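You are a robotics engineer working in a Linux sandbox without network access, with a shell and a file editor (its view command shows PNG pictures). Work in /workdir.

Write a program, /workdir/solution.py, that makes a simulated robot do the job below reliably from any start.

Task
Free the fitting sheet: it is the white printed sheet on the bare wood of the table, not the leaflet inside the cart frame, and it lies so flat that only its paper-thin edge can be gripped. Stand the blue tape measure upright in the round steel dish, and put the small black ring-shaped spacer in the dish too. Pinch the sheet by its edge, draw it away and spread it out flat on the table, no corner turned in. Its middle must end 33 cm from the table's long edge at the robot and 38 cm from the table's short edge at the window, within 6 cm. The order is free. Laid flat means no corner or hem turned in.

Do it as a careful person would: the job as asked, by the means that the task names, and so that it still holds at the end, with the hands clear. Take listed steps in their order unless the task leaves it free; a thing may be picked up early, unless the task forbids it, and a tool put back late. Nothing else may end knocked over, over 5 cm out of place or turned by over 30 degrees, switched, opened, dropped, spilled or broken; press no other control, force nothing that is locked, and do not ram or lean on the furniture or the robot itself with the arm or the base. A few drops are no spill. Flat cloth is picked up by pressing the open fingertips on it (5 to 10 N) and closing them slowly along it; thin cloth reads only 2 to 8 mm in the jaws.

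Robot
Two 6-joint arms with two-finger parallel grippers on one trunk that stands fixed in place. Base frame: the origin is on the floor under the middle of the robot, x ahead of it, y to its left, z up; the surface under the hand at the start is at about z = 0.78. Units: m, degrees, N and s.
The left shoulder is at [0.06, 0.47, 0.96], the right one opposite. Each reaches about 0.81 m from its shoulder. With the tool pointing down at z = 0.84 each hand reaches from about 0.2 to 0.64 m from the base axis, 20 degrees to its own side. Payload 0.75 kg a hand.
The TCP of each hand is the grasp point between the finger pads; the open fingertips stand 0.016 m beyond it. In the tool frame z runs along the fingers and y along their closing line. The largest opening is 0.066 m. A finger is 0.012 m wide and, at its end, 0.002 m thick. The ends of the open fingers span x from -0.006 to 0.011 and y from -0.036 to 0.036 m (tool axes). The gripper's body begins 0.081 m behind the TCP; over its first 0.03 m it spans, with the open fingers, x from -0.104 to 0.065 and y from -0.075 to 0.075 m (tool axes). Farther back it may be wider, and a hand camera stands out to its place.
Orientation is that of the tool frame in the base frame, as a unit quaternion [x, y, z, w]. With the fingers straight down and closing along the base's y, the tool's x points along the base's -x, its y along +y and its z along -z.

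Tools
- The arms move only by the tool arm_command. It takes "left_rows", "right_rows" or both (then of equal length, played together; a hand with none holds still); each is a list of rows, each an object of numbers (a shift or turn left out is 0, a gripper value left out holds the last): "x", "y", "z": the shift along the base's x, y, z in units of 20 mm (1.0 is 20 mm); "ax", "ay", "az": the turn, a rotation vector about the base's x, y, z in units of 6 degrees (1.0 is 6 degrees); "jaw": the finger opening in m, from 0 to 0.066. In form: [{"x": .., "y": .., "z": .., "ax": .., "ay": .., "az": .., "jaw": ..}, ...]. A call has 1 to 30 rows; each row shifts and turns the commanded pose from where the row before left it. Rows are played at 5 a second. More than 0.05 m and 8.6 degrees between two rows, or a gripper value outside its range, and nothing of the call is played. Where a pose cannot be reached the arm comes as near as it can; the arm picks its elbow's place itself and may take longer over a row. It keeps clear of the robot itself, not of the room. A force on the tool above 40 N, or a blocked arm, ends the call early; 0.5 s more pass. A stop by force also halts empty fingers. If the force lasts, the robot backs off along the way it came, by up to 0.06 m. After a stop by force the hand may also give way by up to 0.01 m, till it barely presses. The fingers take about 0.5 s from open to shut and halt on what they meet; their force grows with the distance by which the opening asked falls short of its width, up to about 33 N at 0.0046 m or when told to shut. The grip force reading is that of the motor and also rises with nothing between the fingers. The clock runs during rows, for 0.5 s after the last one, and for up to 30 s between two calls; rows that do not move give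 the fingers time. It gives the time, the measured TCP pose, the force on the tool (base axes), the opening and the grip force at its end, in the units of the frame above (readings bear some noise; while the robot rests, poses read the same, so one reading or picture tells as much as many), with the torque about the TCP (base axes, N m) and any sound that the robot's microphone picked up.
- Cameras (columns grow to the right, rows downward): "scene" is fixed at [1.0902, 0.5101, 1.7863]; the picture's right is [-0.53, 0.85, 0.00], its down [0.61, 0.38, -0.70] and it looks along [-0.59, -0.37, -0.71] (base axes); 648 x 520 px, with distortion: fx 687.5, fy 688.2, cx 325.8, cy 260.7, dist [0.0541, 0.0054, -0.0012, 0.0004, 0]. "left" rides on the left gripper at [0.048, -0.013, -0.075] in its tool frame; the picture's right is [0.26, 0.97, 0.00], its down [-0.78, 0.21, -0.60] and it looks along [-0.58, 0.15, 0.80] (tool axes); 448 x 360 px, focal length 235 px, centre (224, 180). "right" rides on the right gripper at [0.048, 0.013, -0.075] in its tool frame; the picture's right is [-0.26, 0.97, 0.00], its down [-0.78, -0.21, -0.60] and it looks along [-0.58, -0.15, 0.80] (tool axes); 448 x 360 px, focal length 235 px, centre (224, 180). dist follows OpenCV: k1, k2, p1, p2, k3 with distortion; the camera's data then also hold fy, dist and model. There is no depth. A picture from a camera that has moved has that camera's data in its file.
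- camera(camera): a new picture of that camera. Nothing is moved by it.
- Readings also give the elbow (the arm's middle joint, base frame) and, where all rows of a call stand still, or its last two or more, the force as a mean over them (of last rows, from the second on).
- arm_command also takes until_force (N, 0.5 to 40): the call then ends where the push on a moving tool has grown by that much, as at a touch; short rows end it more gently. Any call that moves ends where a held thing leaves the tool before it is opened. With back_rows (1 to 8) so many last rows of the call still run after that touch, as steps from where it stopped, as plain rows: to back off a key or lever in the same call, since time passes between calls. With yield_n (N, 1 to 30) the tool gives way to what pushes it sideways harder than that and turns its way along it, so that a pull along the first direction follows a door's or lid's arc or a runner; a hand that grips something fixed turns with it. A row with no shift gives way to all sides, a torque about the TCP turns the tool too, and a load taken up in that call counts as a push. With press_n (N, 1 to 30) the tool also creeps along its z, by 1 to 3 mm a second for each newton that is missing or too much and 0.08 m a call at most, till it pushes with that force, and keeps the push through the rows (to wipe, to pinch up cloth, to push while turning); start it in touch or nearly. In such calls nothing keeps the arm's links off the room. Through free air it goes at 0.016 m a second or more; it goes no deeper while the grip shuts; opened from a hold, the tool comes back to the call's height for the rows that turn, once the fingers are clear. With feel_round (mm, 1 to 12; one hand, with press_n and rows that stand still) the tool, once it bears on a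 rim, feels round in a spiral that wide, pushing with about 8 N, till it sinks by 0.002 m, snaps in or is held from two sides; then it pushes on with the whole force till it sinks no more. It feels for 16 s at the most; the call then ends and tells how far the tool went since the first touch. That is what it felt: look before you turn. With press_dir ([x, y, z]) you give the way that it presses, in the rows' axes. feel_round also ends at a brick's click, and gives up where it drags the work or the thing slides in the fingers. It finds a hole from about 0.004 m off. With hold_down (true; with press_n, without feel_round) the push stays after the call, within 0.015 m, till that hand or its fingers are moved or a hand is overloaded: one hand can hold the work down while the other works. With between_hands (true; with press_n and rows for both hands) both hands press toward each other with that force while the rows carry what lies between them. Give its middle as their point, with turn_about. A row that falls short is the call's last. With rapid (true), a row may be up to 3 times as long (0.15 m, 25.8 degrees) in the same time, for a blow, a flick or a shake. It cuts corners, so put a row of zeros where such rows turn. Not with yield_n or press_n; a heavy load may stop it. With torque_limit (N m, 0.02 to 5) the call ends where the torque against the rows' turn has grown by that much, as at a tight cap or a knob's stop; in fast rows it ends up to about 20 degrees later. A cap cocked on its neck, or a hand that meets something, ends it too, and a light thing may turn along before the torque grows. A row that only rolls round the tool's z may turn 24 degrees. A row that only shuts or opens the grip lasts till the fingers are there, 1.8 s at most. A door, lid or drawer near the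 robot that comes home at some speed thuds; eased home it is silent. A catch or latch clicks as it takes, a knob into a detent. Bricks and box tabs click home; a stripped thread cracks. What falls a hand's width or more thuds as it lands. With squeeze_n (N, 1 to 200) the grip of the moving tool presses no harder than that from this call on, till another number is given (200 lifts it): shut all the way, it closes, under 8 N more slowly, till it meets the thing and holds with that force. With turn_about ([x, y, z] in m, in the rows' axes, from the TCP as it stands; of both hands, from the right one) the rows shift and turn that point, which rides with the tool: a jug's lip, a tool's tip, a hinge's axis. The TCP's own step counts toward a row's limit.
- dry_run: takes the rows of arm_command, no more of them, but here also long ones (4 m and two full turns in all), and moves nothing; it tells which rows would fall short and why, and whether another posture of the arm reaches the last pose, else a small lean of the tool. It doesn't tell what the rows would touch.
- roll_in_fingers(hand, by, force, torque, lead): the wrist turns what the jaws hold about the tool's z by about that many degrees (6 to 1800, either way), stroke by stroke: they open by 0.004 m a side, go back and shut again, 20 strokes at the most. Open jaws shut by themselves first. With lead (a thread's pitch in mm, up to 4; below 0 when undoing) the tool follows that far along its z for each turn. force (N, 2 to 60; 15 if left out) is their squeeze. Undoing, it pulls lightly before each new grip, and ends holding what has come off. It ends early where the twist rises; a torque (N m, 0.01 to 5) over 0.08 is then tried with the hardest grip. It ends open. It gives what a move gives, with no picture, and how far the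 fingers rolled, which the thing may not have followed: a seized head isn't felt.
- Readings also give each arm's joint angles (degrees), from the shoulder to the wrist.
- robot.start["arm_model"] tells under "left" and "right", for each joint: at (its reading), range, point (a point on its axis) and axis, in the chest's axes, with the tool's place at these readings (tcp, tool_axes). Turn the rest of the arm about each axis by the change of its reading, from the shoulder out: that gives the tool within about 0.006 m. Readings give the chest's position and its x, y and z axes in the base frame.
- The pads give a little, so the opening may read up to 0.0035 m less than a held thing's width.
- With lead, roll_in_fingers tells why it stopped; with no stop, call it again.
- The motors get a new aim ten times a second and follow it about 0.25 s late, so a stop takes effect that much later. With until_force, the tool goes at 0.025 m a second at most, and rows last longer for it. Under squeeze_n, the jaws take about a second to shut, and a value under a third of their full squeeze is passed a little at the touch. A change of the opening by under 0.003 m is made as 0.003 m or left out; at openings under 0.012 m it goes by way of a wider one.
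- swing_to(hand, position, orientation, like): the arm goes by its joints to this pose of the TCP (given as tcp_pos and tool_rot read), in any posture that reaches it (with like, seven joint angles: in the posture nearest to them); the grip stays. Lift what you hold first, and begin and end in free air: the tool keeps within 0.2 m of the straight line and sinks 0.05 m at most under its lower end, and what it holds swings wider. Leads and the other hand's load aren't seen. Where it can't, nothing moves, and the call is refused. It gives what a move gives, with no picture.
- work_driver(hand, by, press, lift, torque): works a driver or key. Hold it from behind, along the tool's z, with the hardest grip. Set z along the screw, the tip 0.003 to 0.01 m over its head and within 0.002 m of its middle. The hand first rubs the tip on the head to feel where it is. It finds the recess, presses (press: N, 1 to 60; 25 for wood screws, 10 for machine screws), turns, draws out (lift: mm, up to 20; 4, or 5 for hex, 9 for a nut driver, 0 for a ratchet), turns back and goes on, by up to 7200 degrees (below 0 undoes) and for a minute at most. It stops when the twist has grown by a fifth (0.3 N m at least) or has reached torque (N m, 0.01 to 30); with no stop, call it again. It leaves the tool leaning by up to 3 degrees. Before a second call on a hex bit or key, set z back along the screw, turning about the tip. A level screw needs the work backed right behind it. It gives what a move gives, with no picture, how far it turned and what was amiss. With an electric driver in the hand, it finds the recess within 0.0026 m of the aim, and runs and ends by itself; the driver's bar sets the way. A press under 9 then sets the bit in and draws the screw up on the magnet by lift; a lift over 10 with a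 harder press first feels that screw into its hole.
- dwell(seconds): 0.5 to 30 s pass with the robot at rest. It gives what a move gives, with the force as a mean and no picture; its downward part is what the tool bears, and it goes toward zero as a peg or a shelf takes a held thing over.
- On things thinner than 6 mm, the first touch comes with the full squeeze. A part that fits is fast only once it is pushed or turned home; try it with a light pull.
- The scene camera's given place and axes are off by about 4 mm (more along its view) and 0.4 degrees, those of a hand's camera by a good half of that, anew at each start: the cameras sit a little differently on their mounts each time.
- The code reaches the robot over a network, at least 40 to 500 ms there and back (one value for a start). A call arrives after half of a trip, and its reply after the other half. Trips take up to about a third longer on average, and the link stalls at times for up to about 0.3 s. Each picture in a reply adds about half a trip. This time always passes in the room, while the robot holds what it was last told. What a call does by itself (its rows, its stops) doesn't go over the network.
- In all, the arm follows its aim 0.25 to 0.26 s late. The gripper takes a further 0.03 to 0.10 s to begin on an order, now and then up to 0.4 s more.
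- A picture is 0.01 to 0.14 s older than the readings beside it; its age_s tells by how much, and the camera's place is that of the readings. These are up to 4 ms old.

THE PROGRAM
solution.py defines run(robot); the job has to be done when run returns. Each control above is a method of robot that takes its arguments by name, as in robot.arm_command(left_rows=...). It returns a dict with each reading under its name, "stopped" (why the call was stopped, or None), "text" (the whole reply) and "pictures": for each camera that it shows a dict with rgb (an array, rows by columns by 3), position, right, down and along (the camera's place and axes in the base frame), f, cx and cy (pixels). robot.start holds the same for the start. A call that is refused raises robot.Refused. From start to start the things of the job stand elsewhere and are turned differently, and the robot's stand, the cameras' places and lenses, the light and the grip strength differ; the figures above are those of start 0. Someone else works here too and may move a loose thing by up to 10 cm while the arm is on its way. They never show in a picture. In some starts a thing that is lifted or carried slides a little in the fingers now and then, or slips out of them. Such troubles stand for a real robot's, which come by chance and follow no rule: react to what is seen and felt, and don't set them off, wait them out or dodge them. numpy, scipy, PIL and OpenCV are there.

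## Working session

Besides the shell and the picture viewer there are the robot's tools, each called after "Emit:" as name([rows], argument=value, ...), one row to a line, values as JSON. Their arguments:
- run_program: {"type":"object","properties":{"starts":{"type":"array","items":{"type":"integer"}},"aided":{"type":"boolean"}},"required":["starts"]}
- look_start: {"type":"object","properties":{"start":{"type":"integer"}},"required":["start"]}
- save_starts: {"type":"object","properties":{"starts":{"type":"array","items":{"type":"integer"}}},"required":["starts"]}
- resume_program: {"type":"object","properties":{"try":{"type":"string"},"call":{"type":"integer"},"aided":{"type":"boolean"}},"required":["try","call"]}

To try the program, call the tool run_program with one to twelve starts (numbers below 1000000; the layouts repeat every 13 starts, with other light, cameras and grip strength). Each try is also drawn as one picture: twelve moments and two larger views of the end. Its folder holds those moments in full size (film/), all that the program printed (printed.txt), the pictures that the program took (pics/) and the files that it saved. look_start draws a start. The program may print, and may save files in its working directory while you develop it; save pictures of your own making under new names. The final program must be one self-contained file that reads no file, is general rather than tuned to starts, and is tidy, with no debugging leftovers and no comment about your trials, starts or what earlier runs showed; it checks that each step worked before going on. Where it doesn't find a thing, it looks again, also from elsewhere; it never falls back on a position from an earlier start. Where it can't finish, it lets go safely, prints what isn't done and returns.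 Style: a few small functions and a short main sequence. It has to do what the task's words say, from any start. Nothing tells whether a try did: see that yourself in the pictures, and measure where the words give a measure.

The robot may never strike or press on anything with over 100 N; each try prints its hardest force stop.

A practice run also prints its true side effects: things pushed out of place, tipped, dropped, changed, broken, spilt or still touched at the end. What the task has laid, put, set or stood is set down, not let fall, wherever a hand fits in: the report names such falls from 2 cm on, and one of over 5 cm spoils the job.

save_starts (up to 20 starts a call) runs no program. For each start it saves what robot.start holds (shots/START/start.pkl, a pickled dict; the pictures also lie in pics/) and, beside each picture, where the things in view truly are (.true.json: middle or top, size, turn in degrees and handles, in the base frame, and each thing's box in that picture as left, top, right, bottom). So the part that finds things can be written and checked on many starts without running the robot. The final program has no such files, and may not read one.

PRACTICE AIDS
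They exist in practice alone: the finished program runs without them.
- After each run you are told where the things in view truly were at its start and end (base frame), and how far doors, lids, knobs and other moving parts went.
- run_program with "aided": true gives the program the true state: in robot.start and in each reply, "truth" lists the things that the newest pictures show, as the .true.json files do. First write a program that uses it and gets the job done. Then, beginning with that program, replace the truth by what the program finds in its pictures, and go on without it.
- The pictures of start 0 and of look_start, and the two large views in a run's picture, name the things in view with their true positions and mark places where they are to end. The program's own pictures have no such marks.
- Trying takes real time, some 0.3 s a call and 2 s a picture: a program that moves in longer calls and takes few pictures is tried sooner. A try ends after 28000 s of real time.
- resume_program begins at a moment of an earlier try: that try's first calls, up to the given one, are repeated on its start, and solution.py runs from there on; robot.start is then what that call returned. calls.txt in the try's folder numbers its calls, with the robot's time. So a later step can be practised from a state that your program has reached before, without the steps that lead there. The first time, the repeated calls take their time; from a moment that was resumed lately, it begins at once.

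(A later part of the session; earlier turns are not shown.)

View /workdir/view/a.png

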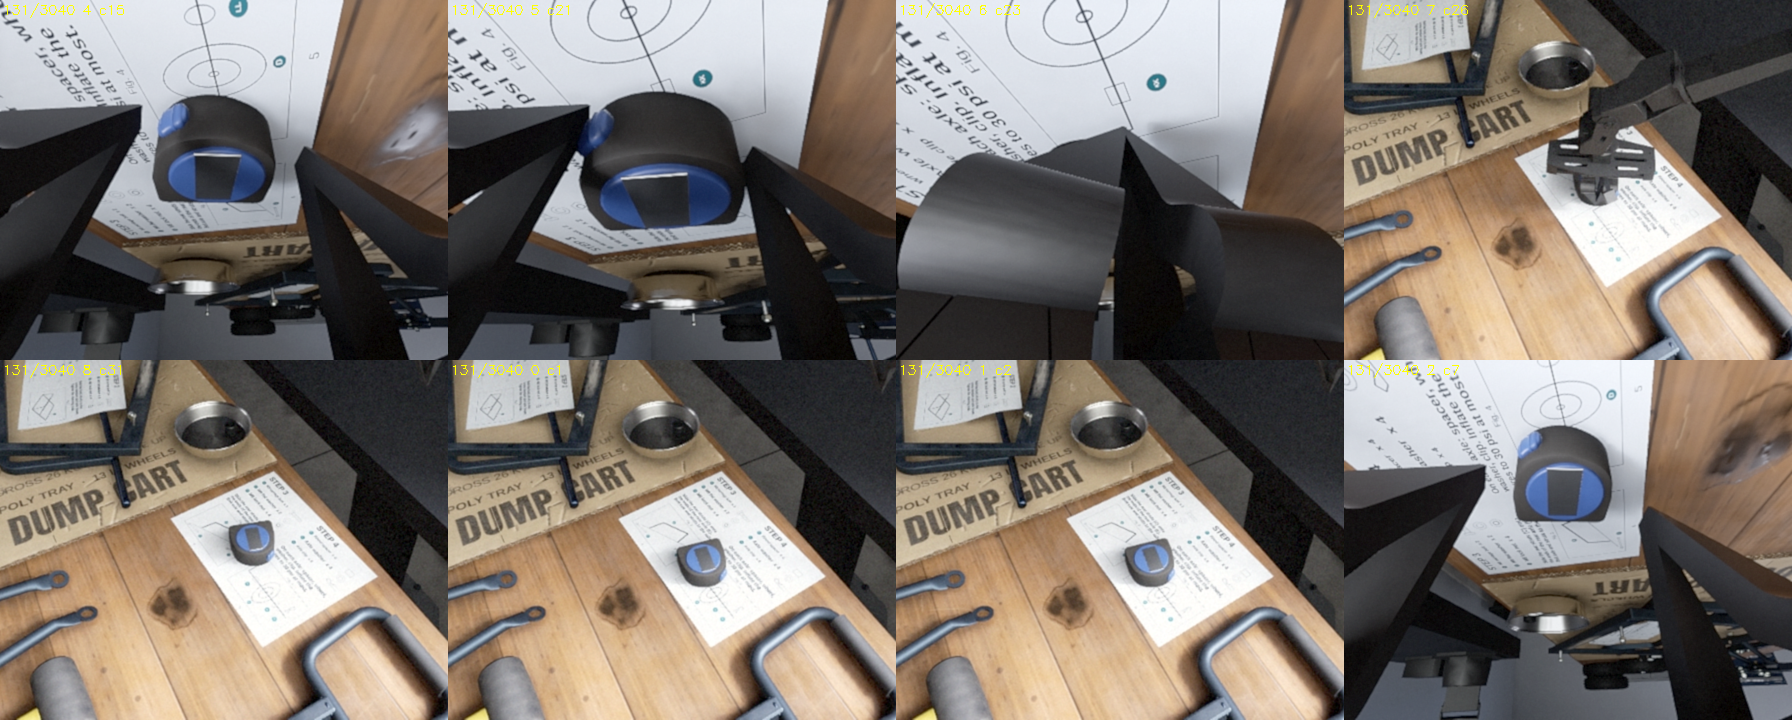

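```bash
cd /workdir && cp dev/main.py solution.py && wc -l solution.py && sed -n 1,430p solution.py
```

```text
844 solution.py
"""Puts the tape measure and the spacer in the dish, then draws the fitting sheet to its place.

Things are found by matching their outlines in the pictures: roughly with the fixed camera, and
exactly with the camera of the hand that is about to touch them. Units: m and degrees, base frame.
"""
from collections import namedtuple

import cv2
import numpy as np
from scipy.spatial.transform import Rotation

TABLE, DISH_FLOOR, DISH_RIM = 0.78, 0.802, 0.83
SHEET_HALF = np.array([0.108, 0.142])
GOAL = np.array([0.33, -0.38, 0.0])  # the sheet's middle, from the table's corner at the robot and the window
TOLERANCE = 0.06
SHORT_OF_GOAL = np.array([-0.039, 0.01, 0.0])  # keeps the sheet off the cart parts and the cardboard
OVERHANG, SHEET_DRAG_RADIUS = 0.029, 0.096
PAD_MIDDLE, PAPER_IN_JAWS = 0.005, 0.0005
SCOOP_LEAN, SCOOP_ROLL, PINCH_ROLL, MOST_TWIST = -12.0, -40.0, -50.0, 20.0
PINCH_RISE = (0, 0.014, 0.028, 0.045, 0.064), (0.036, 0.033, 0.022, 0.008, 0)  # openings, and the hand's rise at them
OPEN, REACH = 0.066, 0.565
SURE = 0.655  # the least score of a close look that a grasp may follow
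UP = np.array([0.0, 0.0, 1.0])
DOWN = Rotation.from_quat([0, 1, 0, 0])
LOWER_TIP = np.array([0.0, 0.032, 0.016])  # of the hand that scoops up the sheet's corner, in its own frame
FINGER = np.array([(0.012, -0.001, 0.018), (-0.002, -0.001, 0.018), (0.011, 0.005, 0.017), (0.02, -0.001, -0.05),
                   (-0.028, -0.001, -0.05), (0.028, 0.04, -0.04), (-0.02, 0.05, -0.05)])


# Geometry

def wrap(angle, period=360.0):
    return (angle + period / 2) % period - period / 2


def unit(heading):
    return np.array([np.cos(np.radians(heading)), np.sin(np.radians(heading)), 0.0])


def bearing(vector):
    return np.degrees(np.arctan2(vector[1], vector[0]))


def turned(points, yaw):
    return Rotation.from_euler("z", yaw, degrees=True).apply(points)


def at_height(point, z):
    return np.array([point[0], point[1], z])


def apart(a, b):
    return np.linalg.norm((a - b)[..., :2], axis=-1)


def normalised(vectors):
    return vectors / (np.linalg.norm(vectors, axis=-1, keepdims=True) + 1e-12)


def grid(centre, reach, step):
    counts = np.ceil(np.broadcast_to(reach, 2) / step - 1e-6)
    x, y = np.meshgrid(*(np.arange(-n, n + 1) * step for n in counts))
    return centre + np.stack([x.ravel(), y.ravel(), 0 * x.ravel()], 1)


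def attitude(angles):
    """Tool orientation for (heading, forward lean, roll), counted from straight down."""
    return Rotation.from_euler("ZYX", np.multiply(angles, [1, -1, 1]), degrees=True) * DOWN


# What things look like

# A part is a run of edges across which a mix of the log colours (cue) is higher inside than outside:
# the silhouette of a "solid", the same of either sign ("edge"), an open "line", or a line on a "face".
Part = namedtuple("Part", "points cue count kind")
# A shape is sought in steps of place and turn and must score enough. Its height may seem off by slack,
# as a hand's camera is not quite where it is read to be. A blue one is sought only round the bluest spots.
Shape = namedtuple("Shape", "parts step turn enough slack blue", defaults=[0.0, False])
Match = namedtuple("Match", "pos yaw score")
Thing = namedtuple("Thing", "name far close in_dish width height grip_height clearance hover dish_offset dish_heading")
LIGHT, BLUE, STEEL, PAPER, WOOD = np.array([(1 / 3, 1 / 3, 1 / 3, 0), (-2.5, -1, 3.5, 0), (-2, 0, 2, 0),
                                            (-0.5, 0, 1.5, 1), (2, 0, -1.5, 0)])


def ring(radius, z):
    return np.array([radius * unit(a) + z * UP for a in range(0, 360, 15)])


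def flat(*corners):
    return np.array([(x, y, 0.0) for x, y in corners])


def upright_arc(radius, y, z, angles):
    return np.array([(radius * c, y, z + radius * s) for c, s, _ in map(unit, angles)])


CASE = np.vstack([upright_arc(0.036, y, 0.03, range(0, 181, 15)) for y in (-0.014, 0.014)]
                 + [upright_arc(0.0278, y, 0.0342, range(0, 360, 15)) for y in (-0.016, 0.016)]
                 + [flat(*((x, y) for x in (-0.036, 0.036) for y in (-0.014, 0.014)))])
PANELS = [Part(upright_arc(0.0278, 0.016 * side, 0.0342, middle + side * np.linspace(60, -60, 7)), BLUE, 14, "face")
          for side in (-1, 1) for middle in (0, 180)]
BUTTON = Part(np.array([(0.027 + 0.0065 * c, 0.005 * s, 0.058 - 0.0063 * c)
                        for c, s, _ in map(unit, range(0, 361, 30))]), BLUE, 12, "face")
TUBE = np.vstack([ring(0.0116, 0), ring(0.0116, 0.022)])
DARK_TUBE = [Part(TUBE, -LIGHT, 24, "solid"), Part(ring(0.008, 0.022), -LIGHT, 8, "solid")]
SHEET = Shape([Part(flat(*(SHEET_HALF * [[1, 1], [-1, 1], [-1, -1], [1, -1]])), PAPER, 60, "solid")], 0.012, 5, 0.55)
SHEET_CORNER = Shape([Part(flat((0.055, 0), (0, 0), (0, -0.055)), PAPER, 40, "line")], 0.005, 7, 0.5)
SHEET_CORNER_CLOSE = SHEET_CORNER._replace(enough=0.75)
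TABLE_CORNER = Shape([Part(flat((0.15, 0), (0, 0), (0, -0.22)), WOOD, 60, "line")], 0.008, 4, 0.6)
DISH = Shape([Part(ring(0.074, 0.05), STEEL, 64, "solid"), Part(ring(0.074, 0.05), 2 * LIGHT, 32, "edge")],
             0.005, 360, 0.45)
DISH_CLOSE = DISH._replace(slack=0.01)
TAPE_ON_ITS_SIDE = Shape([Part(ring(0.0278, 0.032), BLUE, 28, "solid")], 0.004, 360, 0.8)
TAPE = Thing("tape measure",
             far=Shape([Part(CASE, -LIGHT, 24, "solid"), Part(CASE, LIGHT, 24, "edge"), *PANELS, BUTTON],
                       0.005, 15, 0.4, blue=True),
             close=Shape([Part(CASE, LIGHT, 48, "edge"), *PANELS, BUTTON], 0.005, 15, 0.6, slack=0.016),
             in_dish=Shape(PANELS, 0.004, 12, 0.6),
             width=0.032, height=0.067, grip_height=0.042, clearance=0.032, hover=0.075,
             dish_offset=0.012, dish_heading=90)
SPACER = Thing("spacer",
               far=Shape(DARK_TUBE, 0.004, 360, 0.7),
               close=Shape(DARK_TUBE, 0.004, 360, 0.62, slack=0.016),
               in_dish=Shape([Part(TUBE, 2 * LIGHT, 20, "edge"), Part(ring(0.007, 0.022), -2 * LIGHT, 20, "solid")],
                             0.003, 360, 0.65),
               width=0.023, height=0.022, grip_height=0.028, clearance=0.02, hover=0.05,
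               dish_offset=-0.033, dish_heading=0)


# Seeing

class View:
    """A picture together with its camera and the solids that hide parts of it."""

    def __init__(self, picture, hiding=()):
        self.picture = picture
        self.eye = np.array(picture["position"])
        self.axes = np.array([picture[k] for k in ("right", "down", "along")])
        self.free = np.ones(picture["rgb"].shape[:2], np.float32)
        for solid in hiding:
            cv2.fillConvexPoly(self.free, cv2.convexHull(np.int32(np.stack(self.project(solid), -1))), 0)

    def project(self, points):
        x, y, depth = np.moveaxis((points - self.eye) @ self.axes.T, -1, 0)
        depth = np.maximum(depth, 0.005)
        x, y = np.clip(x / depth, -5, 5), np.clip(y / depth, -5, 5)
        k1, k2 = self.picture.get("dist", (0, 0))[:2]
        r2 = np.minimum(x * x + y * y, 1)
        gain, f = 1 + k1 * r2 + k2 * r2 * r2, self.picture["f"]
        return f * x * gain + self.picture["cx"], self.picture.get("fy", f) * y * gain + self.picture["cy"]

    def layers(self, sigma):
        """Blurred log colours and a fourth layer that spreads the highlights; NaN where something is in the way."""
        rgb = np.float32(self.picture["rgb"])
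        layers = np.dstack([np.log(rgb + 8), -np.log(np.minimum(262 - rgb[..., 2], 50))])
        return np.where(self.free[..., None], cv2.GaussianBlur(layers, (0, 0), sigma), np.float32("nan"))

    def sample(self, layers, points):
        u, v = self.project(points)
        return cv2.remap(layers, np.float32(u), np.float32(v), cv2.INTER_LINEAR, borderValue=[np.nan] * 4)

    def blueness(self, places):
        """The strongest blue that shows where a tape measure at each of the places would."""
        blue = np.log(cv2.GaussianBlur(np.float32(self.picture["rgb"]), (0, 0), 1) + 40) @ np.float32(BLUE[:3])
        size = int(0.08 * self.picture["f"] / np.linalg.norm(places.mean(0) - self.eye)) | 1
        spread = cv2.dilate(blue.clip(0) * self.free, np.ones((size, size), np.uint8))
        return np.nan_to_num(self.sample(spread, places[:, None] + UP * TAPE.height / 2)[:, 0])


def outline(shape, yaw, eye):
    """Probe points on the shape's edges as seen from eye: places, outward normals, cues, unsigned flags, weights."""
    rows = []
    for part in shape.parts:
        path, weight = turned(part.points, yaw), 1.0
        look = normalised(path.mean(0) - eye)
        across = normalised(np.cross(look, [0.31, 0.47, 0.83]))
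        seen = (path - eye) @ np.array([across, np.cross(across, look)]).T / ((path - eye) @ look)[:, None]
        if part.kind == "face":
            weight = np.clip(-2 * normalised(np.cross(*np.diff(path[:3], axis=0))) @ look - 0.3, 1e-3, 1)
        if part.kind in ("solid", "edge"):
            hull = cv2.convexHull(np.float32(seen), returnPoints=False)[:, 0]
            path, seen = path[np.r_[hull, hull[0]]], seen[np.r_[hull, hull[0]]]
            seen = seen @ np.linalg.cholesky(np.linalg.inv(np.cov(seen.T)))
        lengths = np.linalg.norm(np.diff(seen, axis=0), axis=1) + 1e-9
        ends = np.cumsum(lengths)
        along = (np.arange(part.count) + 0.5) / part.count * ends[-1]
        side = np.searchsorted(ends, along)
        sides = path[side + 1] - path[side]
        points = path[side + 1] - sides * ((ends[side] - along) / lengths[side])[:, None]
        extra = np.tile([*part.cue, part.kind == "edge", weight], (part.count, 1))
        rows.append(np.hstack([points, normalised(np.cross(points - eye, sides)), extra]))
    return np.split(np.vstack(rows), [3, 6, 10, 11], axis=1)


def agreement(view, layers, shape, places, yaw, gap):
    """How well the picture shows the shape's edges at each of the places (at most 1)."""
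    points, normals, cues, unsigned, weights = outline(shape, yaw, view.eye - places.mean(0))
    inner, outer = (view.sample(layers, places[:, None] + points + normals * g) for g in (-gap, gap))
    contrast = ((inner - outer) * cues).sum(-1)
    seen = np.isfinite(contrast) * weights[:, 0]
    contrast = np.nan_to_num(np.where(unsigned[:, 0] > 0, np.abs(contrast), contrast))
    return (seen * contrast / (np.abs(contrast) + 0.2)).sum(1) / (0.7 * seen.sum(1) + 0.3 * weights.sum())


def coarse_peaks(view, shape, places, yaws, distance):
    layers = view.layers(max(0.35 * shape.step * view.picture["f"] / distance, 0.6))
    scores = np.zeros((len(places), len(yaws)))
    tiles = np.unique(np.round((places - places.mean(0)) / (0.25 * distance)), axis=0, return_inverse=True)[1].ravel()
    for tile in range(tiles.max() + 1):
        for k, yaw in enumerate(yaws):
            scores[tiles == tile, k] = agreement(view, layers, shape, places[tiles == tile], yaw, shape.step)
    peaks = []
    for index in np.argsort(-scores.ravel())[:400]:
        place, yaw = places[index // len(yaws)], yaws[index % len(yaws)]
        if all(apart(place, p.pos) > 2.5 * shape.step or abs(yaw - p.yaw) > 1.5 * shape.turn for p in peaks):
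            peaks.append(Match(place, yaw, 0))
    return peaks[:10]


def best_match(view, shape, places, yaws):
    """A coarse sweep over the places and yaws, then ever finer steps round its peaks."""
    distance = np.linalg.norm(places.mean(0) - view.eye)
    pixel = distance / view.picture["f"]
    peaks = coarse_peaks(view, shape, places, yaws, distance)
    step, turn = shape.step, shape.turn
    while step > 0.0004:
        step, turn = step / 2, turn / 2
        gap = max(1.5 * step, 1.8 * pixel, shape.step / 3)
        layers = view.layers(0.35 * gap / pixel)
        for k, peak in enumerate(peaks):
            near = grid(peak.pos, 2 * step, step)
            if shape.slack:
                near = np.vstack([near + normalised(peak.pos - view.eye) * n * 4 * step for n in (0, -1, 1)])
                near = near[abs(near[:, 2] - places[0, 2]) < shape.slack]
            turns = peak.yaw + turn * (np.arange(-1, 2) if shape.turn < 360 else np.zeros(1))
            scores = np.array([agreement(view, layers, shape, near, yaw, gap) for yaw in turns])
            row, column = np.unravel_index(scores.argmax(), scores.shape)
            peaks[k] = Match(near[column], turns[row], scores.max())
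        peaks = sorted(peaks, key=lambda p: -p.score)[:max(len(peaks) // 2, 1)]
    return peaks[0]


def search(view, shape, centre, reach, yaw=0.0, swing=180.0, avoid=()):
    """The shape within reach of centre and swing of yaw, outside the (place, radius) discs to avoid, or None."""
    places = grid(centre, reach, shape.step)
    for place, radius in avoid:
        places = places[apart(places, place) > radius]
    if shape.blue:
        blueness = view.blueness(places)
        places = places[blueness >= 0.75 * blueness.max()]
    steps = swing // shape.turn
    match = best_match(view, shape, places, yaw + shape.turn * np.arange(-steps, steps + 1))
    return match if match.score > shape.enough else None


# Moving

class Arm:
    def __init__(self, robot, side, readings):
        self.robot, self.side, self.readings = robot, side, readings
        sign = 1 if side == "left" else -1
        self.shoulder = np.array([0.06, 0.47 * sign, 0.96])
        self.rest = np.array([0.16, 0.19 * sign, 1.05]), (-70.0 * sign, 0, 0)
        self.ahead = -45.0 * sign
        self.home = [readings[side + key] for key in ("_tcp_pos", "_tool_rot", "_joint angles")]
        self.shut = False

    @property
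    def pos(self):
        return np.array(self.readings[self.side + "_tcp_pos"])

    @property
    def rotation(self):
        return Rotation.from_quat(self.readings[self.side + "_tool_rot"])

    @property
    def angles(self):
        return self.unwound((self.rotation * DOWN.inv()).as_euler("ZYX", degrees=True) * [1, -1, 1])

    @property
    def width(self):
        return self.readings[self.side + "_grip_width"]

    @property
    def holding(self):
        return self.shut and self.width > 0.012

    def unwound(self, angles):
        return np.array([self.ahead + wrap(angles[0] - self.ahead), angles[1], angles[2]])

    def reaches(self, pos, angles, limit=REACH):
        return np.linalg.norm(pos - 0.2 * attitude(angles).apply(UP) - self.shoulder) < limit

    def view(self):
        hiding = [self.pos + self.rotation.apply((FINGER + [0, self.width / 2, 0]) * [1, side, 1]) for side in (1, -1)]
        return View(self.robot.camera(camera=self.side)["pictures"][self.side], hiding)

    def play(self, rows, **options):
        self.shut = next((row["jaw"] == 0 for row in reversed(rows) if "jaw" in row), self.shut)
        self.readings.update(self.robot.arm_command(**{self.side + "_rows": rows}, **options))
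        return self.readings["stopped"]

    def rows(self, poses):
        """The rows that lead through the poses, each given as x, y, z, heading, lean and roll."""
        path = np.vstack([np.r_[self.pos, self.angles], poses])
        turns = (attitude(path[1:, 3:]) * attitude(path[:-1, 3:]).inv()).as_rotvec(degrees=True)
        steps = np.hstack([np.diff(path[:, :3], axis=0) / 0.02, turns / 6])
        return [dict(zip(("x", "y", "z", "ax", "ay", "az"), map(float, step))) for step in steps]

    def can_pass(self, poses):
        return "fall short" not in self.robot.dry_run(**{self.side + "_rows": self.rows(poses)})["text"]

    def glide(self, pos, angles, step):
        start, end = np.r_[self.pos, self.angles], np.r_[pos, self.unwound(angles)]
        count = max(np.linalg.norm(pos - self.pos) / step, np.linalg.norm(end[3:] - start[3:]) / 7)
        return self.play(self.rows(np.linspace(start, end, int(np.clip(np.ceil(count), 1, 30)) + 1)[1:]))

    def move(self, pos, angles=None, step=0.03, within=0.004, tries=4):
        """Goes to the pose, and again while the soft joints leave the hand off it; False if it was stopped."""
        angles = self.unwound(self.angles if angles is None else angles)
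        for _ in range(tries):
            if np.linalg.norm(pos - self.pos) < within and np.abs(angles - self.angles).max() < 500 * within:
                break
            if self.glide(pos, angles, step):
                return False
        return True

    def jaw(self, width):
        self.play([{"jaw": width}, {}])

    def press(self, newtons):
        """Creeps straight down till the hand, or what it holds, bears on something."""
        for _ in range(6):
            before = self.pos[2]
            if self.play([{"x": 0.0}] * 10, press_n=newtons, press_dir=[0, 0, -1]) or before - self.pos[2] < 0.003:
                break

    def rise(self):
        if self.pos[2] < TABLE + 0.13:
            self.move(at_height(self.pos, TABLE + 0.15), within=0.015)

    def cross(self, pos, angles, within):
        """Moves through free air; an arm that its posture holds back unwinds to the first one and tries again."""
        self.rise()
        self.move(pos, angles, step=0.04, within=within)
        if np.linalg.norm(pos - self.pos) > 0.06:
            position, orientation, like = self.home
            reply = self.robot.swing_to(hand=self.side, position=position, orientation=orientation, like=like)
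            self.readings.update(reply)
            self.move(pos, angles, step=0.04, within=within)

    def travel(self, pos, angles):
        self.cross(at_height(pos, max(pos[2], TABLE + 0.15)), angles, 0.02)
        self.move(pos, angles)

    def release(self, width=OPEN):
        self.jaw(width)
        self.move(self.pos - 0.06 * self.rotation.apply(UP), step=0.015, within=0.015, tries=2)

    def park(self):
        if np.linalg.norm(self.pos - self.rest[0]) > 0.04:
            self.cross(*self.rest, 0.03)


class Job:
    """The two arms, and where the sheet, the dish and the table's corner at the robot and the window were last seen."""

    def __init__(self, robot):
        self.robot = robot
        readings = dict(robot.start)
        self.arms = self.right, self.left = Arm(robot, "right", readings), Arm(robot, "left", readings)
        self.sheet = self.dish = self.corner = None

    def view(self):
        return View(self.robot.camera(camera="scene")["pictures"]["scene"])

    def other(self, arm):
        return self.left if arm is self.right else self.right

    def park(self):
        for arm in self.arms:
            arm.park()

    def look_around(self, centre):
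        """Ever more pictures of a place: from the fixed camera, then from either hand."""
        self.park()
        yield self.view()
        for arm in sorted(self.arms, key=lambda a: apart(a.shoulder, centre)):
            heading = bearing(centre - arm.shoulder)
            for back in (0.12, 0.02, 0.22):
                pose = at_height(centre - unit(heading) * back, TABLE + 0.22), (heading, 0, 0)
                if arm.reaches(*pose):
                    self.other(arm).park()
                    arm.jaw(OPEN)
                    arm.travel(*pose)
                    yield arm.view()

    def find(self, shape, centre, reach, **limits):
        matches = (search(view, shape, centre, reach, **limits) for view in self.look_around(centre))
        return next(filter(None, matches), None)


# The tape measure and the spacer

def sight(job, thing, margin=0.015, wrong=()):
    """Where the thing seems to stand, on the sheet or within margin of it, save at places that have proved wrong."""
    avoid = [(job.dish.pos, 0.085)] + [(place, 0.025) for place in wrong]
    return job.find(thing.far, job.sheet.pos, SHEET_HALF + margin, avoid=avoid)


def grip_pose(arm, thing, match, lean, near=None):
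    """The pose that holds the thing; the tape measure is taken by its flat sides, with the heading next to near."""
    heading = bearing(match.pos - arm.shoulder) if near is None else near
    if thing is TAPE:
        heading += wrap(match.yaw - heading, 180)
    return match.pos + UP * thing.grip_height - unit(heading) * 0.002, np.array([heading, lean, 0])


def choose_grip(job, thing, match):
    """An arm and a lean that reach the thing; by preference the right arm, as only that one reaches the dish."""
    grips = [(job.right, 20), (job.right, 30), (job.left, 20), (job.left, 30), (job.left, 40), (job.right, 40)]
    return next(((arm, lean) for arm, lean in grips if arm.reaches(*grip_pose(arm, thing, match, lean))), None)


def hover(arm, thing, match, lean, swerve):
    """Brings the open hand over the thing till its own camera agrees on where it stands."""
    radial = bearing(match.pos - arm.shoulder)
    near = radial + swerve
    arm.jaw(OPEN)
    for _ in range(5):
```

```bash
cd /workdir && sed -n 430,900p solution.py
```

```text
    for _ in range(5):
        pos, angles = grip_pose(arm, thing, match, lean, near)
        near = radial + (angles[0] - radial) / 3  # favours this heading over the opposite one from now on
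        if not arm.reaches(pos, angles, REACH + 0.03):
            return None
        arm.travel(pos - attitude(angles).apply(UP) * thing.hover - unit(angles[0]) * thing.hover / 4, angles)
        before, match = match, search(arm.view(), thing.close, at_height(match.pos, TABLE), 0.05)
        if not match:
            return None
        if apart(match.pos, before.pos) < 0.012 and abs(wrap(match.yaw - before.yaw, 180)) < 10:
            return match if match.score > SURE else None
    return None


def grasp(arm, thing, match, lean):
    """Closes in on the thing, looking again at each step, and shuts the fingers on it."""
    heading = arm.angles[0]
    for gap in thing.hover * np.array([0.7, 0.3, 0]):
        pos, angles = grip_pose(arm, thing, match, lean, near=heading)
        if not arm.move(pos - attitude(angles).apply(UP) * gap, angles, step=0.01, within=0.003, tries=2):
            return False
        if gap:
            match = search(arm.view(), thing.close, match.pos, 0.01, match.yaw, 0) or match
    arm.jaw(0.0)
    return arm.holding and abs(arm.width - thing.width) < 0.008


def carry(arm, pos, angles):
    """Moves in short legs, and tells whether the thing is still in the fingers."""
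    start, end = np.r_[arm.pos, arm.angles], np.r_[pos, arm.unwound(angles)]
    legs = int(np.ceil(max(apart(start, end) / 0.1, abs(end[3] - start[3]) / 60, 1)))
    for pose in np.linspace(start, end, legs + 1)[1:]:
        if arm.holding:
            arm.move(pose[:3], pose[3:], step=0.02, within=0.006, tries=3)
    return arm.holding


def carry_low(arm, thing, pos, angles, others):
    """Lifts the thing no higher than the others in its way demand, and carries it to above pos."""
    way = np.linspace(arm.pos, pos, 20)
    highest = max([0.01] + [other.height for other, place in others if apart(way, place).min() < 0.07])
    z = arm.pos[2] + highest + thing.clearance
    return carry(arm, at_height(arm.pos, z), arm.angles) and carry(arm, at_height(pos, z), angles)


def set_down(arm, thing, pos, angles):
    """Feels for the ground over the last stretch, since the thing may have slid in the fingers."""
    if arm.holding:
        arm.move(pos + UP * thing.clearance, angles, step=0.01, within=0.003)
    if arm.holding:
        arm.press(4)
    return arm.holding


def pass_on(job, arm, thing, lean, others):
    """Stands the held thing on a free spot of the sheet near the right arm."""
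    def merit(spot):
        room = min([0.075] + [apart(spot, place) for _, place in others])
        return arm.reaches(*pose_at(spot)) + room - 0.1 * apart(spot, job.right.shoulder)

    def pose_at(spot):
        return grip_pose(arm, thing, Match(spot, bearing(spot - job.right.shoulder), 0), lean)

    pos, angles = pose_at(max(grid(job.sheet.pos, SHEET_HALF - [0.06, 0.045], 0.01), key=merit))
    pos[2] = arm.pos[2]
    if carry_low(arm, thing, pos, angles, others):
        set_down(arm, thing, pos, angles)


def place_in_dish(dish, thing):
    return dish.pos + [thing.dish_offset, 0, DISH_FLOOR - TABLE]


def drift_at_dish(job, thing):
    """Where the right hand, turned as it will set the thing down, sees the dish, less where the fixed camera does."""
    arm, heading = job.right, thing.dish_heading
    arm.jaw(OPEN)
    arm.travel(at_height(job.dish.pos - unit(heading) * 0.06, TABLE + 0.135), (heading, 20, 0))
    close = search(arm.view(), DISH_CLOSE, job.dish.pos, 0.04)
    far = search(job.view(), DISH, job.dish.pos, 0.02)
    return at_height(close.pos - far.pos, 0) if close and far else np.zeros(3)


def put_in_dish(job, thing, lean, others, drift):
    """Brings the held thing up beside the dish, makes sure that the dish is still there and sets the thing in it."""
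    def look_for_place():
        job.dish = search(job.view(), DISH, job.dish.pos, 0.12) or job.dish
        return place_in_dish(job.dish, thing) + drift + UP * grip_height

    arm, angles = job.right, (thing.dish_heading, lean, 0)
    grip_height = arm.pos[2] - TABLE
    high = DISH_RIM + thing.clearance + grip_height
    spots = at_height(look_for_place(), high) + np.outer([0.175, 0.155, 0.135, 0.115], [0, 1, 0])
    beside = next((spot for spot in spots if arm.reaches(spot, angles, REACH + 0.005)), spots[-1])
    if not carry_low(arm, thing, beside, angles, others):
        return False
    for _ in range(4):
        place = look_for_place()
        if not carry(arm, at_height(arm.pos, high), angles):
            return False
        if not arm.glide(at_height(place, high), angles, 0.022) and apart(arm.pos, place) < 0.018:
            return set_down(arm, thing, place, angles)
    if carry(arm, beside, angles):
        set_down(arm, thing, at_height(beside, TABLE + grip_height), angles)
    return False


def seen_in_dish(job, thing, reach=0.016, swing=24):
    """The thing standing within reach of its place in the dish, as the right hand sees it there, or None."""
    arm = job.right
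    arm.jaw(OPEN)
    for heading, back in ((0, 0.025), (25, 0.005)):
        arm.travel(at_height(job.dish.pos - unit(heading) * back, TABLE + 0.155), (heading, 0, 0))
        view = arm.view()
        dish = search(view, DISH_CLOSE, job.dish.pos, 0.04)
        if not dish or thing is TAPE and search(view, TAPE_ON_ITS_SIDE, place_in_dish(dish, thing), 0.05):
            continue
        match = search(view, thing.in_dish, place_in_dish(dish, thing), reach, thing.dish_heading, swing)
        if match:
            return match._replace(pos=match.pos - dish.pos + job.dish.pos)
    return None


def reseat_tape(job, drift):
    """Takes the tape measure up again if it has slipped into the dish, and sets it down at its place."""
    arm, lean = job.right, 20
    match = seen_in_dish(job, TAPE, reach=0.05, swing=48)
    if not match:
        return False
    match = match._replace(pos=match.pos + drift)
    pos, angles = grip_pose(arm, TAPE, match, lean, near=TAPE.dish_heading)
    arm.travel(pos - attitude(angles).apply(UP) * TAPE.hover, angles)
    if grasp(arm, TAPE, match, lean):
        place = at_height(place_in_dish(job.dish, TAPE) + drift, arm.pos[2])
        if carry(arm, arm.pos + UP * TAPE.clearance, arm.angles):
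            set_down(arm, TAPE, place, (TAPE.dish_heading, lean, 0))
    arm.release(TAPE.width + 0.022)
    return True


def approach(job, thing, swerve):
    """Brings a hand over the thing, from the side of swerve: the arm, its lean and the thing as it sees it, or None."""
    wrong = []
    for margin in (0.015, 0.11, 0.18):
        sighting = sight(job, thing, margin, wrong)
        grip = sighting and choose_grip(job, thing, sighting)
        if grip:
            arm, lean = grip
            job.other(arm).park()
            match = hover(arm, thing, sighting, lean, swerve)
            if match:
                return arm, lean, match
        if sighting:
            wrong.append(sighting.pos)
    return None


def stow(job, thing, waiting):
    """Brings the thing into the dish, starting anew after every mishap."""
    drift = drift_at_dish(job, thing)
    for _ in range(8):
        job.dish = job.find(DISH, job.dish.pos, 0.12) or job.dish
        others = [(other, match.pos) for other in waiting for match in [sight(job, other)] if match]
        found = next(filter(None, (approach(job, thing, swerve) for swerve in (0, 35, -35))), None)
        if not found:
            return
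        arm, lean, match = found
        held, placed = grasp(arm, thing, match, lean), False
        if held and arm is job.right and lean <= 30:
            placed = put_in_dish(job, thing, lean, others, drift)
        elif held:
            pass_on(job, arm, thing, lean, others)
        over_dish = apart(arm.pos, job.dish.pos) < 0.12
        arm.release(thing.width + 0.022)
        if thing is TAPE and held and over_dish and not placed:
            placed = reseat_tape(job, drift)
        if placed and seen_in_dish(job, thing):
            return


# The sheet

def near_corner(sheet):
    """The sheet's corner towards the robot and the window."""
    return sheet.pos + turned([-SHEET_HALF[0], SHEET_HALF[1], 0], sheet.yaw)


def survey(job):
    """Finds the sheet, and measures from its corner to the table's within one picture of the left hand."""
    job.park()
    seen = search(job.view(), SHEET, job.sheet.pos, 0.2, swing=90)
    guess = seen or job.sheet
    middle, heading = (near_corner(guess) + job.corner) / 2, bearing(job.corner - near_corner(guess)) - 90
    job.left.jaw(OPEN)
    for ahead, height in ((0.05, 0.23), (0.02, 0.28), (0.09, 0.28)):
        job.left.travel(middle + unit(heading) * ahead + UP * height, (heading, -20, 0))
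        view = job.left.view()
        paper = search(view, SHEET_CORNER, near_corner(guess), 0.06, guess.yaw, 21)
        table = search(view, TABLE_CORNER, job.corner, np.array([0.1, 0.14]), 0, 16)
        if paper and table:
            yaw = paper.yaw - table.yaw
            job.sheet = seen or Match(paper.pos + turned([SHEET_HALF[0], -SHEET_HALF[1], 0], yaw), yaw, 0)
            job.corner = near_corner(job.sheet) + turned(table.pos - paper.pos, -table.yaw)
            return True
    return False


def drag_stroke(arm, sheet, target, edge):
    """From where to where a fingertip over the table drags the sheet so that it both shifts and turns to the target."""
    spots = grid(np.zeros(3), SHEET_HALF - 0.055, 0.01)
    levers = turned(spots, sheet.yaw)
    starts, ends = sheet.pos + levers, target.pos + turned(spots, target.yaw)
    turns = np.degrees(np.cross(levers, ends - starts)[:, 2] / (SHEET_DRAG_RADIUS ** 2 + (levers ** 2).sum(1)))
    possible = [min(a[0], b[0]) > edge + 0.043 and arm.reaches(a + UP * 0.02, (0, 0, 0)) for a, b in zip(starts, ends)]
    pulling = levers @ normalised(target.pos - sheet.pos)
    best = np.argmax(1000 * np.array(possible) - abs(sheet.yaw + turns - target.yaw) + 30 * pulling)
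    return starts[best], ends[best]


def slide_sheet(arm, sheet, target, edge):
    """Presses the shut fingertips on the sheet and slides it to the target."""
    start, end = drag_stroke(arm, sheet, target, edge)
    turn = np.clip(target.yaw - sheet.yaw, -30, 30)
    arm.jaw(0.0)
    arm.travel(start + UP * 0.03, (-90 - turn / 2, 0, 0))
    arm.press(5)
    end += arm.pos - start
    for _ in range(4):
        rest = np.clip(end - arm.pos, -0.16, 0.16)
        if apart(end, arm.pos) < 0.005:
            break
        count = int(max(np.abs(rest).max() / 0.006, abs(turn) / 2)) + 1
        row = dict(x=float(rest[0] / count / 0.02), y=float(rest[1] / count / 0.02), az=float(turn / count / 6))
        arm.play([row] * count + [{"x": 0.0}], press_n=5)
        turn = 0
    arm.move(at_height(arm.pos, TABLE + 0.06), within=0.01, tries=2)


def bring_to_edge(job):
    """Slides the sheet till its near corner stands out over the table's edge, in line with the goal."""
    for _ in range(8):
        if not survey(job):
            return False
        target = Match(job.corner + [SHEET_HALF[0] - OVERHANG, GOAL[1], 0], 0, 0)
        off = near_corner(job.sheet) - near_corner(target)
        if -0.012 < off[0] < 0.004 and abs(off[1]) < 0.025 and abs(job.sheet.yaw) < 7:
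            return True
        if apart(job.sheet.pos, target.pos) < 0.025:  # too short a stroke to steer by, so it takes a run-up
            target = target._replace(pos=target.pos + [0.055, 0, 0])
        slide_sheet(job.left, job.sheet, target, job.corner[0])
        job.sheet = target
    return False


def off_pad_middle(arm):
    """How far across the lower finger's pad (tool x) the paper's corner rests from its middle."""
    view = View(arm.view().picture)
    across, along = np.meshgrid(np.arange(-0.02, 0.025, 0.0005), np.arange(0.03, -0.02, -0.0005))
    pad = np.stack([across, np.full_like(across, arm.width / 2), along], -1)
    white = view.sample(view.layers(0.7), arm.pos + pad @ arm.rotation.as_matrix().T)[..., :3] @ PAPER[:3]
    seed = white[0].argmax()
    patches = cv2.connectedComponents(np.uint8(white > white[0, seed] - 0.7))[1]
    return across.flat[np.argmax((patches == patches[0, seed]) * (1 + across - along))] - PAD_MIDDLE


def centre_on_pad(arm):
    """Steps sideways till the corner rests on the middle of the pad; False if it is not on the pad at all."""
    for _ in range(3):
        off = off_pad_middle(arm)
        if -0.003 < off < 0.006 or abs(off) > 0.0135:
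            break
        arm.glide(arm.pos + arm.rotation.apply([np.clip(off, -0.006, 0.006), 0, 0]), arm.angles, 0.002)
    return abs(off) < 0.0135


def scoop_poses(corner, heading, nearer=0.0):
    """The open hand's way down beside the corner, and then under it with the lower finger."""
    angles = (heading, SCOOP_LEAN, SCOOP_ROLL)
    tool = attitude(angles)
    tips = [corner + turned([PAD_MIDDLE, gap, 0], heading) + tool.apply(UP) * depth
            for gap, depth in ((0.013, -0.014), (0.018, 0.027), (0.008, 0.027), (-nearer, 0.027))]
    return np.array([np.r_[tip - tool.apply(LOWER_TIP), angles] for tip in tips])


def feel_table(arm, sheet):
    """Touches the sheet with the slanting hand's lower finger, to learn what height this posture reads there."""
    pose = scoop_poses(near_corner(sheet) + turned([0.07, -0.075, 0.025], sheet.yaw), sheet.yaw + 26)[0]
    arm.travel(pose[:3], pose[3:])
    arm.press(3)
    level = (arm.pos + arm.rotation.apply(LOWER_TIP))[2]
    arm.move(at_height(arm.pos, pose[2] + 0.01), pose[3:], step=0.015, within=0.008, tries=2)
    return level


def scoop_corner(arm, sheet, nearer):
    """Brings the lower finger under the overhanging corner, as slantwise as the robot's own stand lets the hand."""
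    arm.jaw(2 * LOWER_TIP[1])
    corner = Match(at_height(near_corner(sheet), feel_table(arm, sheet)), sheet.yaw, 0)
    pose = scoop_poses(corner.pos + [0.005, 0, 0.02], sheet.yaw + 24)[0]
    arm.move(pose[:3], pose[3:], step=0.02)
    for stage in range(4):
        corner = search(arm.view(), SHEET_CORNER_CLOSE, corner.pos, 0.04, corner.yaw, 14)
        if not corner:
            return False
        if stage < 2:
            headings = corner.yaw + np.arange(22, 6, -3)
            passable = (h for h in headings if arm.can_pass(scoop_poses(corner.pos - [0.005, 0, 0], h)))
            heading = next(passable, headings[-1])
        pose = scoop_poses(corner.pos, heading, nearer)[stage]
        arm.move(pose[:3], pose[3:], step=0.008, within=0.0015)
    return np.linalg.norm(arm.pos - pose[:3]) < 0.006


def close_rising(arm, up, width):
    """Narrows the jaws while the hand rises, so that the paper bends up along the lower finger."""
    widths = np.linspace(arm.width, width, max(int((arm.width - width) / 0.005), 1) + 1)
    steps = np.outer(np.diff(np.interp(widths, *PINCH_RISE)), up / 0.02)
    return arm.play([dict(zip("xyz", step), jaw=w) for step, w in zip(steps.tolist(), widths[1:].tolist())] + [{}])


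def pinch_corner(arm):
    """Lays the hand flatter, lest the corner slide off the pad, and shuts it on the corner's two faces."""
    heading = arm.angles[0]
    up = -attitude((heading, SCOOP_LEAN, 0)).apply(UP)
    arm.move(arm.pos + up * 0.008, (heading, SCOOP_LEAN, PINCH_ROLL), step=0.002, within=0.0015)
    if close_rising(arm, up, 0.045) or not centre_on_pad(arm):
        return False
    return not close_rising(arm, up, 0.0) and arm.width > PAPER_IN_JAWS


def draw_sheet(job, goal):
    """Leads the pinched sheet to the goal, low over the table and square to it, steering by the fixed camera."""
    arm, sheet = job.left, job.sheet
    heading, height, twist = arm.angles[0], arm.pos[2], 0.0
    for share in (0.1, 0.25, 0.33, 0.5, 0.85, 1.0):
        sheet = search(job.view(), SHEET, sheet.pos, 0.06, sheet.yaw, 20) or sheet
        turn = np.clip(-sheet.yaw, -8, min(8, MOST_TWIST - twist))
        twist += turn
        centre = arm.pos + turned(sheet.pos - arm.pos, turn)
        shift = (goal + turned(SHORT_OF_GOAL, sheet.yaw + turn) - centre) * [share, 0.7, 0]
        angles = heading + twist, SCOOP_LEAN, PINCH_ROLL
        arm.move(at_height(arm.pos + shift, height), angles, step=0.012, within=0.005, tries=2)
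        sheet = Match(at_height(centre + shift, TABLE), sheet.yaw + turn, 0)
        if arm.width < PAPER_IN_JAWS:
            break
    job.sheet = sheet


def let_sheet_go(arm):
    """Opens the hand slowly and draws it off the corner."""
    arm.play([{"jaw": float(w)} for w in np.linspace(0.012, 0.045, 8)] + [{}])
    arm.move(arm.pos + 0.035 * unit(arm.angles[0] + 90) + 0.015 * UP, step=0.006, within=0.008, tries=2)


def lies_flat(job):
    """Whether all four corners show where those of the spread sheet belong."""
    sheet = job.sheet
    corners = [(sheet.pos + turned([*SHEET_HALF * signs, 0], sheet.yaw), sheet.yaw + 90 * k)
               for k, signs in enumerate(([-1, 1], [-1, -1], [1, -1], [1, 1]))]
    return all(job.find(SHEET_CORNER, pos, 0.005 if sheet.score else 0.04, yaw=yaw, swing=7) for pos, yaw in corners)


def lay_sheet(job):
    """Slides a corner of the sheet over the table's edge, pinches it and draws the sheet to its place."""
    for nearer in (0.002, 0.005, -0.001) * 2:
        if not bring_to_edge(job):
            return False
        goal = job.corner + GOAL
        if scoop_corner(job.left, job.sheet, nearer) and pinch_corner(job.left):
            draw_sheet(job, goal)
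        let_sheet_go(job.left)
        job.park()
        job.sheet = search(job.view(), SHEET, job.sheet.pos, 0.15, swing=45) or job.sheet
        if apart(job.sheet.pos, goal) < TOLERANCE - 0.008:
            return lies_flat(job)
    return False


def let_go(arm):
    """Sets down whatever the hand still holds, and takes the hand away."""
    if arm.holding:
        arm.press(4)
        arm.release()
    arm.park()


def work(job, to_do):
    front = np.array([0.47, 0.0, TABLE])
    job.sheet = job.find(SHEET, front + [0, 0.15, 0], np.array([0.17, 0.25]), swing=30)
    job.dish = job.find(DISH, front - [0, 0.1, 0], np.array([0.2, 0.25]))
    if not (job.sheet and job.dish):
        return
    job.corner = near_corner(job.sheet) + [0, 0.24, 0]
    things = sorted((TAPE, SPACER), key=lambda thing: apart((sight(job, thing) or job.sheet).pos, job.right.shoulder))
    for k, thing in enumerate(things):
        stow(job, thing, waiting=things[k + 1:])
    for thing in things:
        if seen_in_dish(job, thing):
            del to_do[thing.name]
    in_the_way = any(thing.name in to_do and sight(job, thing) for thing in things)
    if not in_the_way and lay_sheet(job):
        del to_do["sheet"]


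def run(robot):
    job = Job(robot)
    to_do = {TAPE.name: "standing in the dish", SPACER.name: "in the dish", "sheet": "flat at its place"}
    try:
        work(job, to_do)
    except robot.Refused as refusal:
        print("A move was refused:", refusal)
    for arm in job.arms:
        let_go(arm)
    for name, state in to_do.items():
        print(f"Not done: the {name} is not seen {state}.")
```

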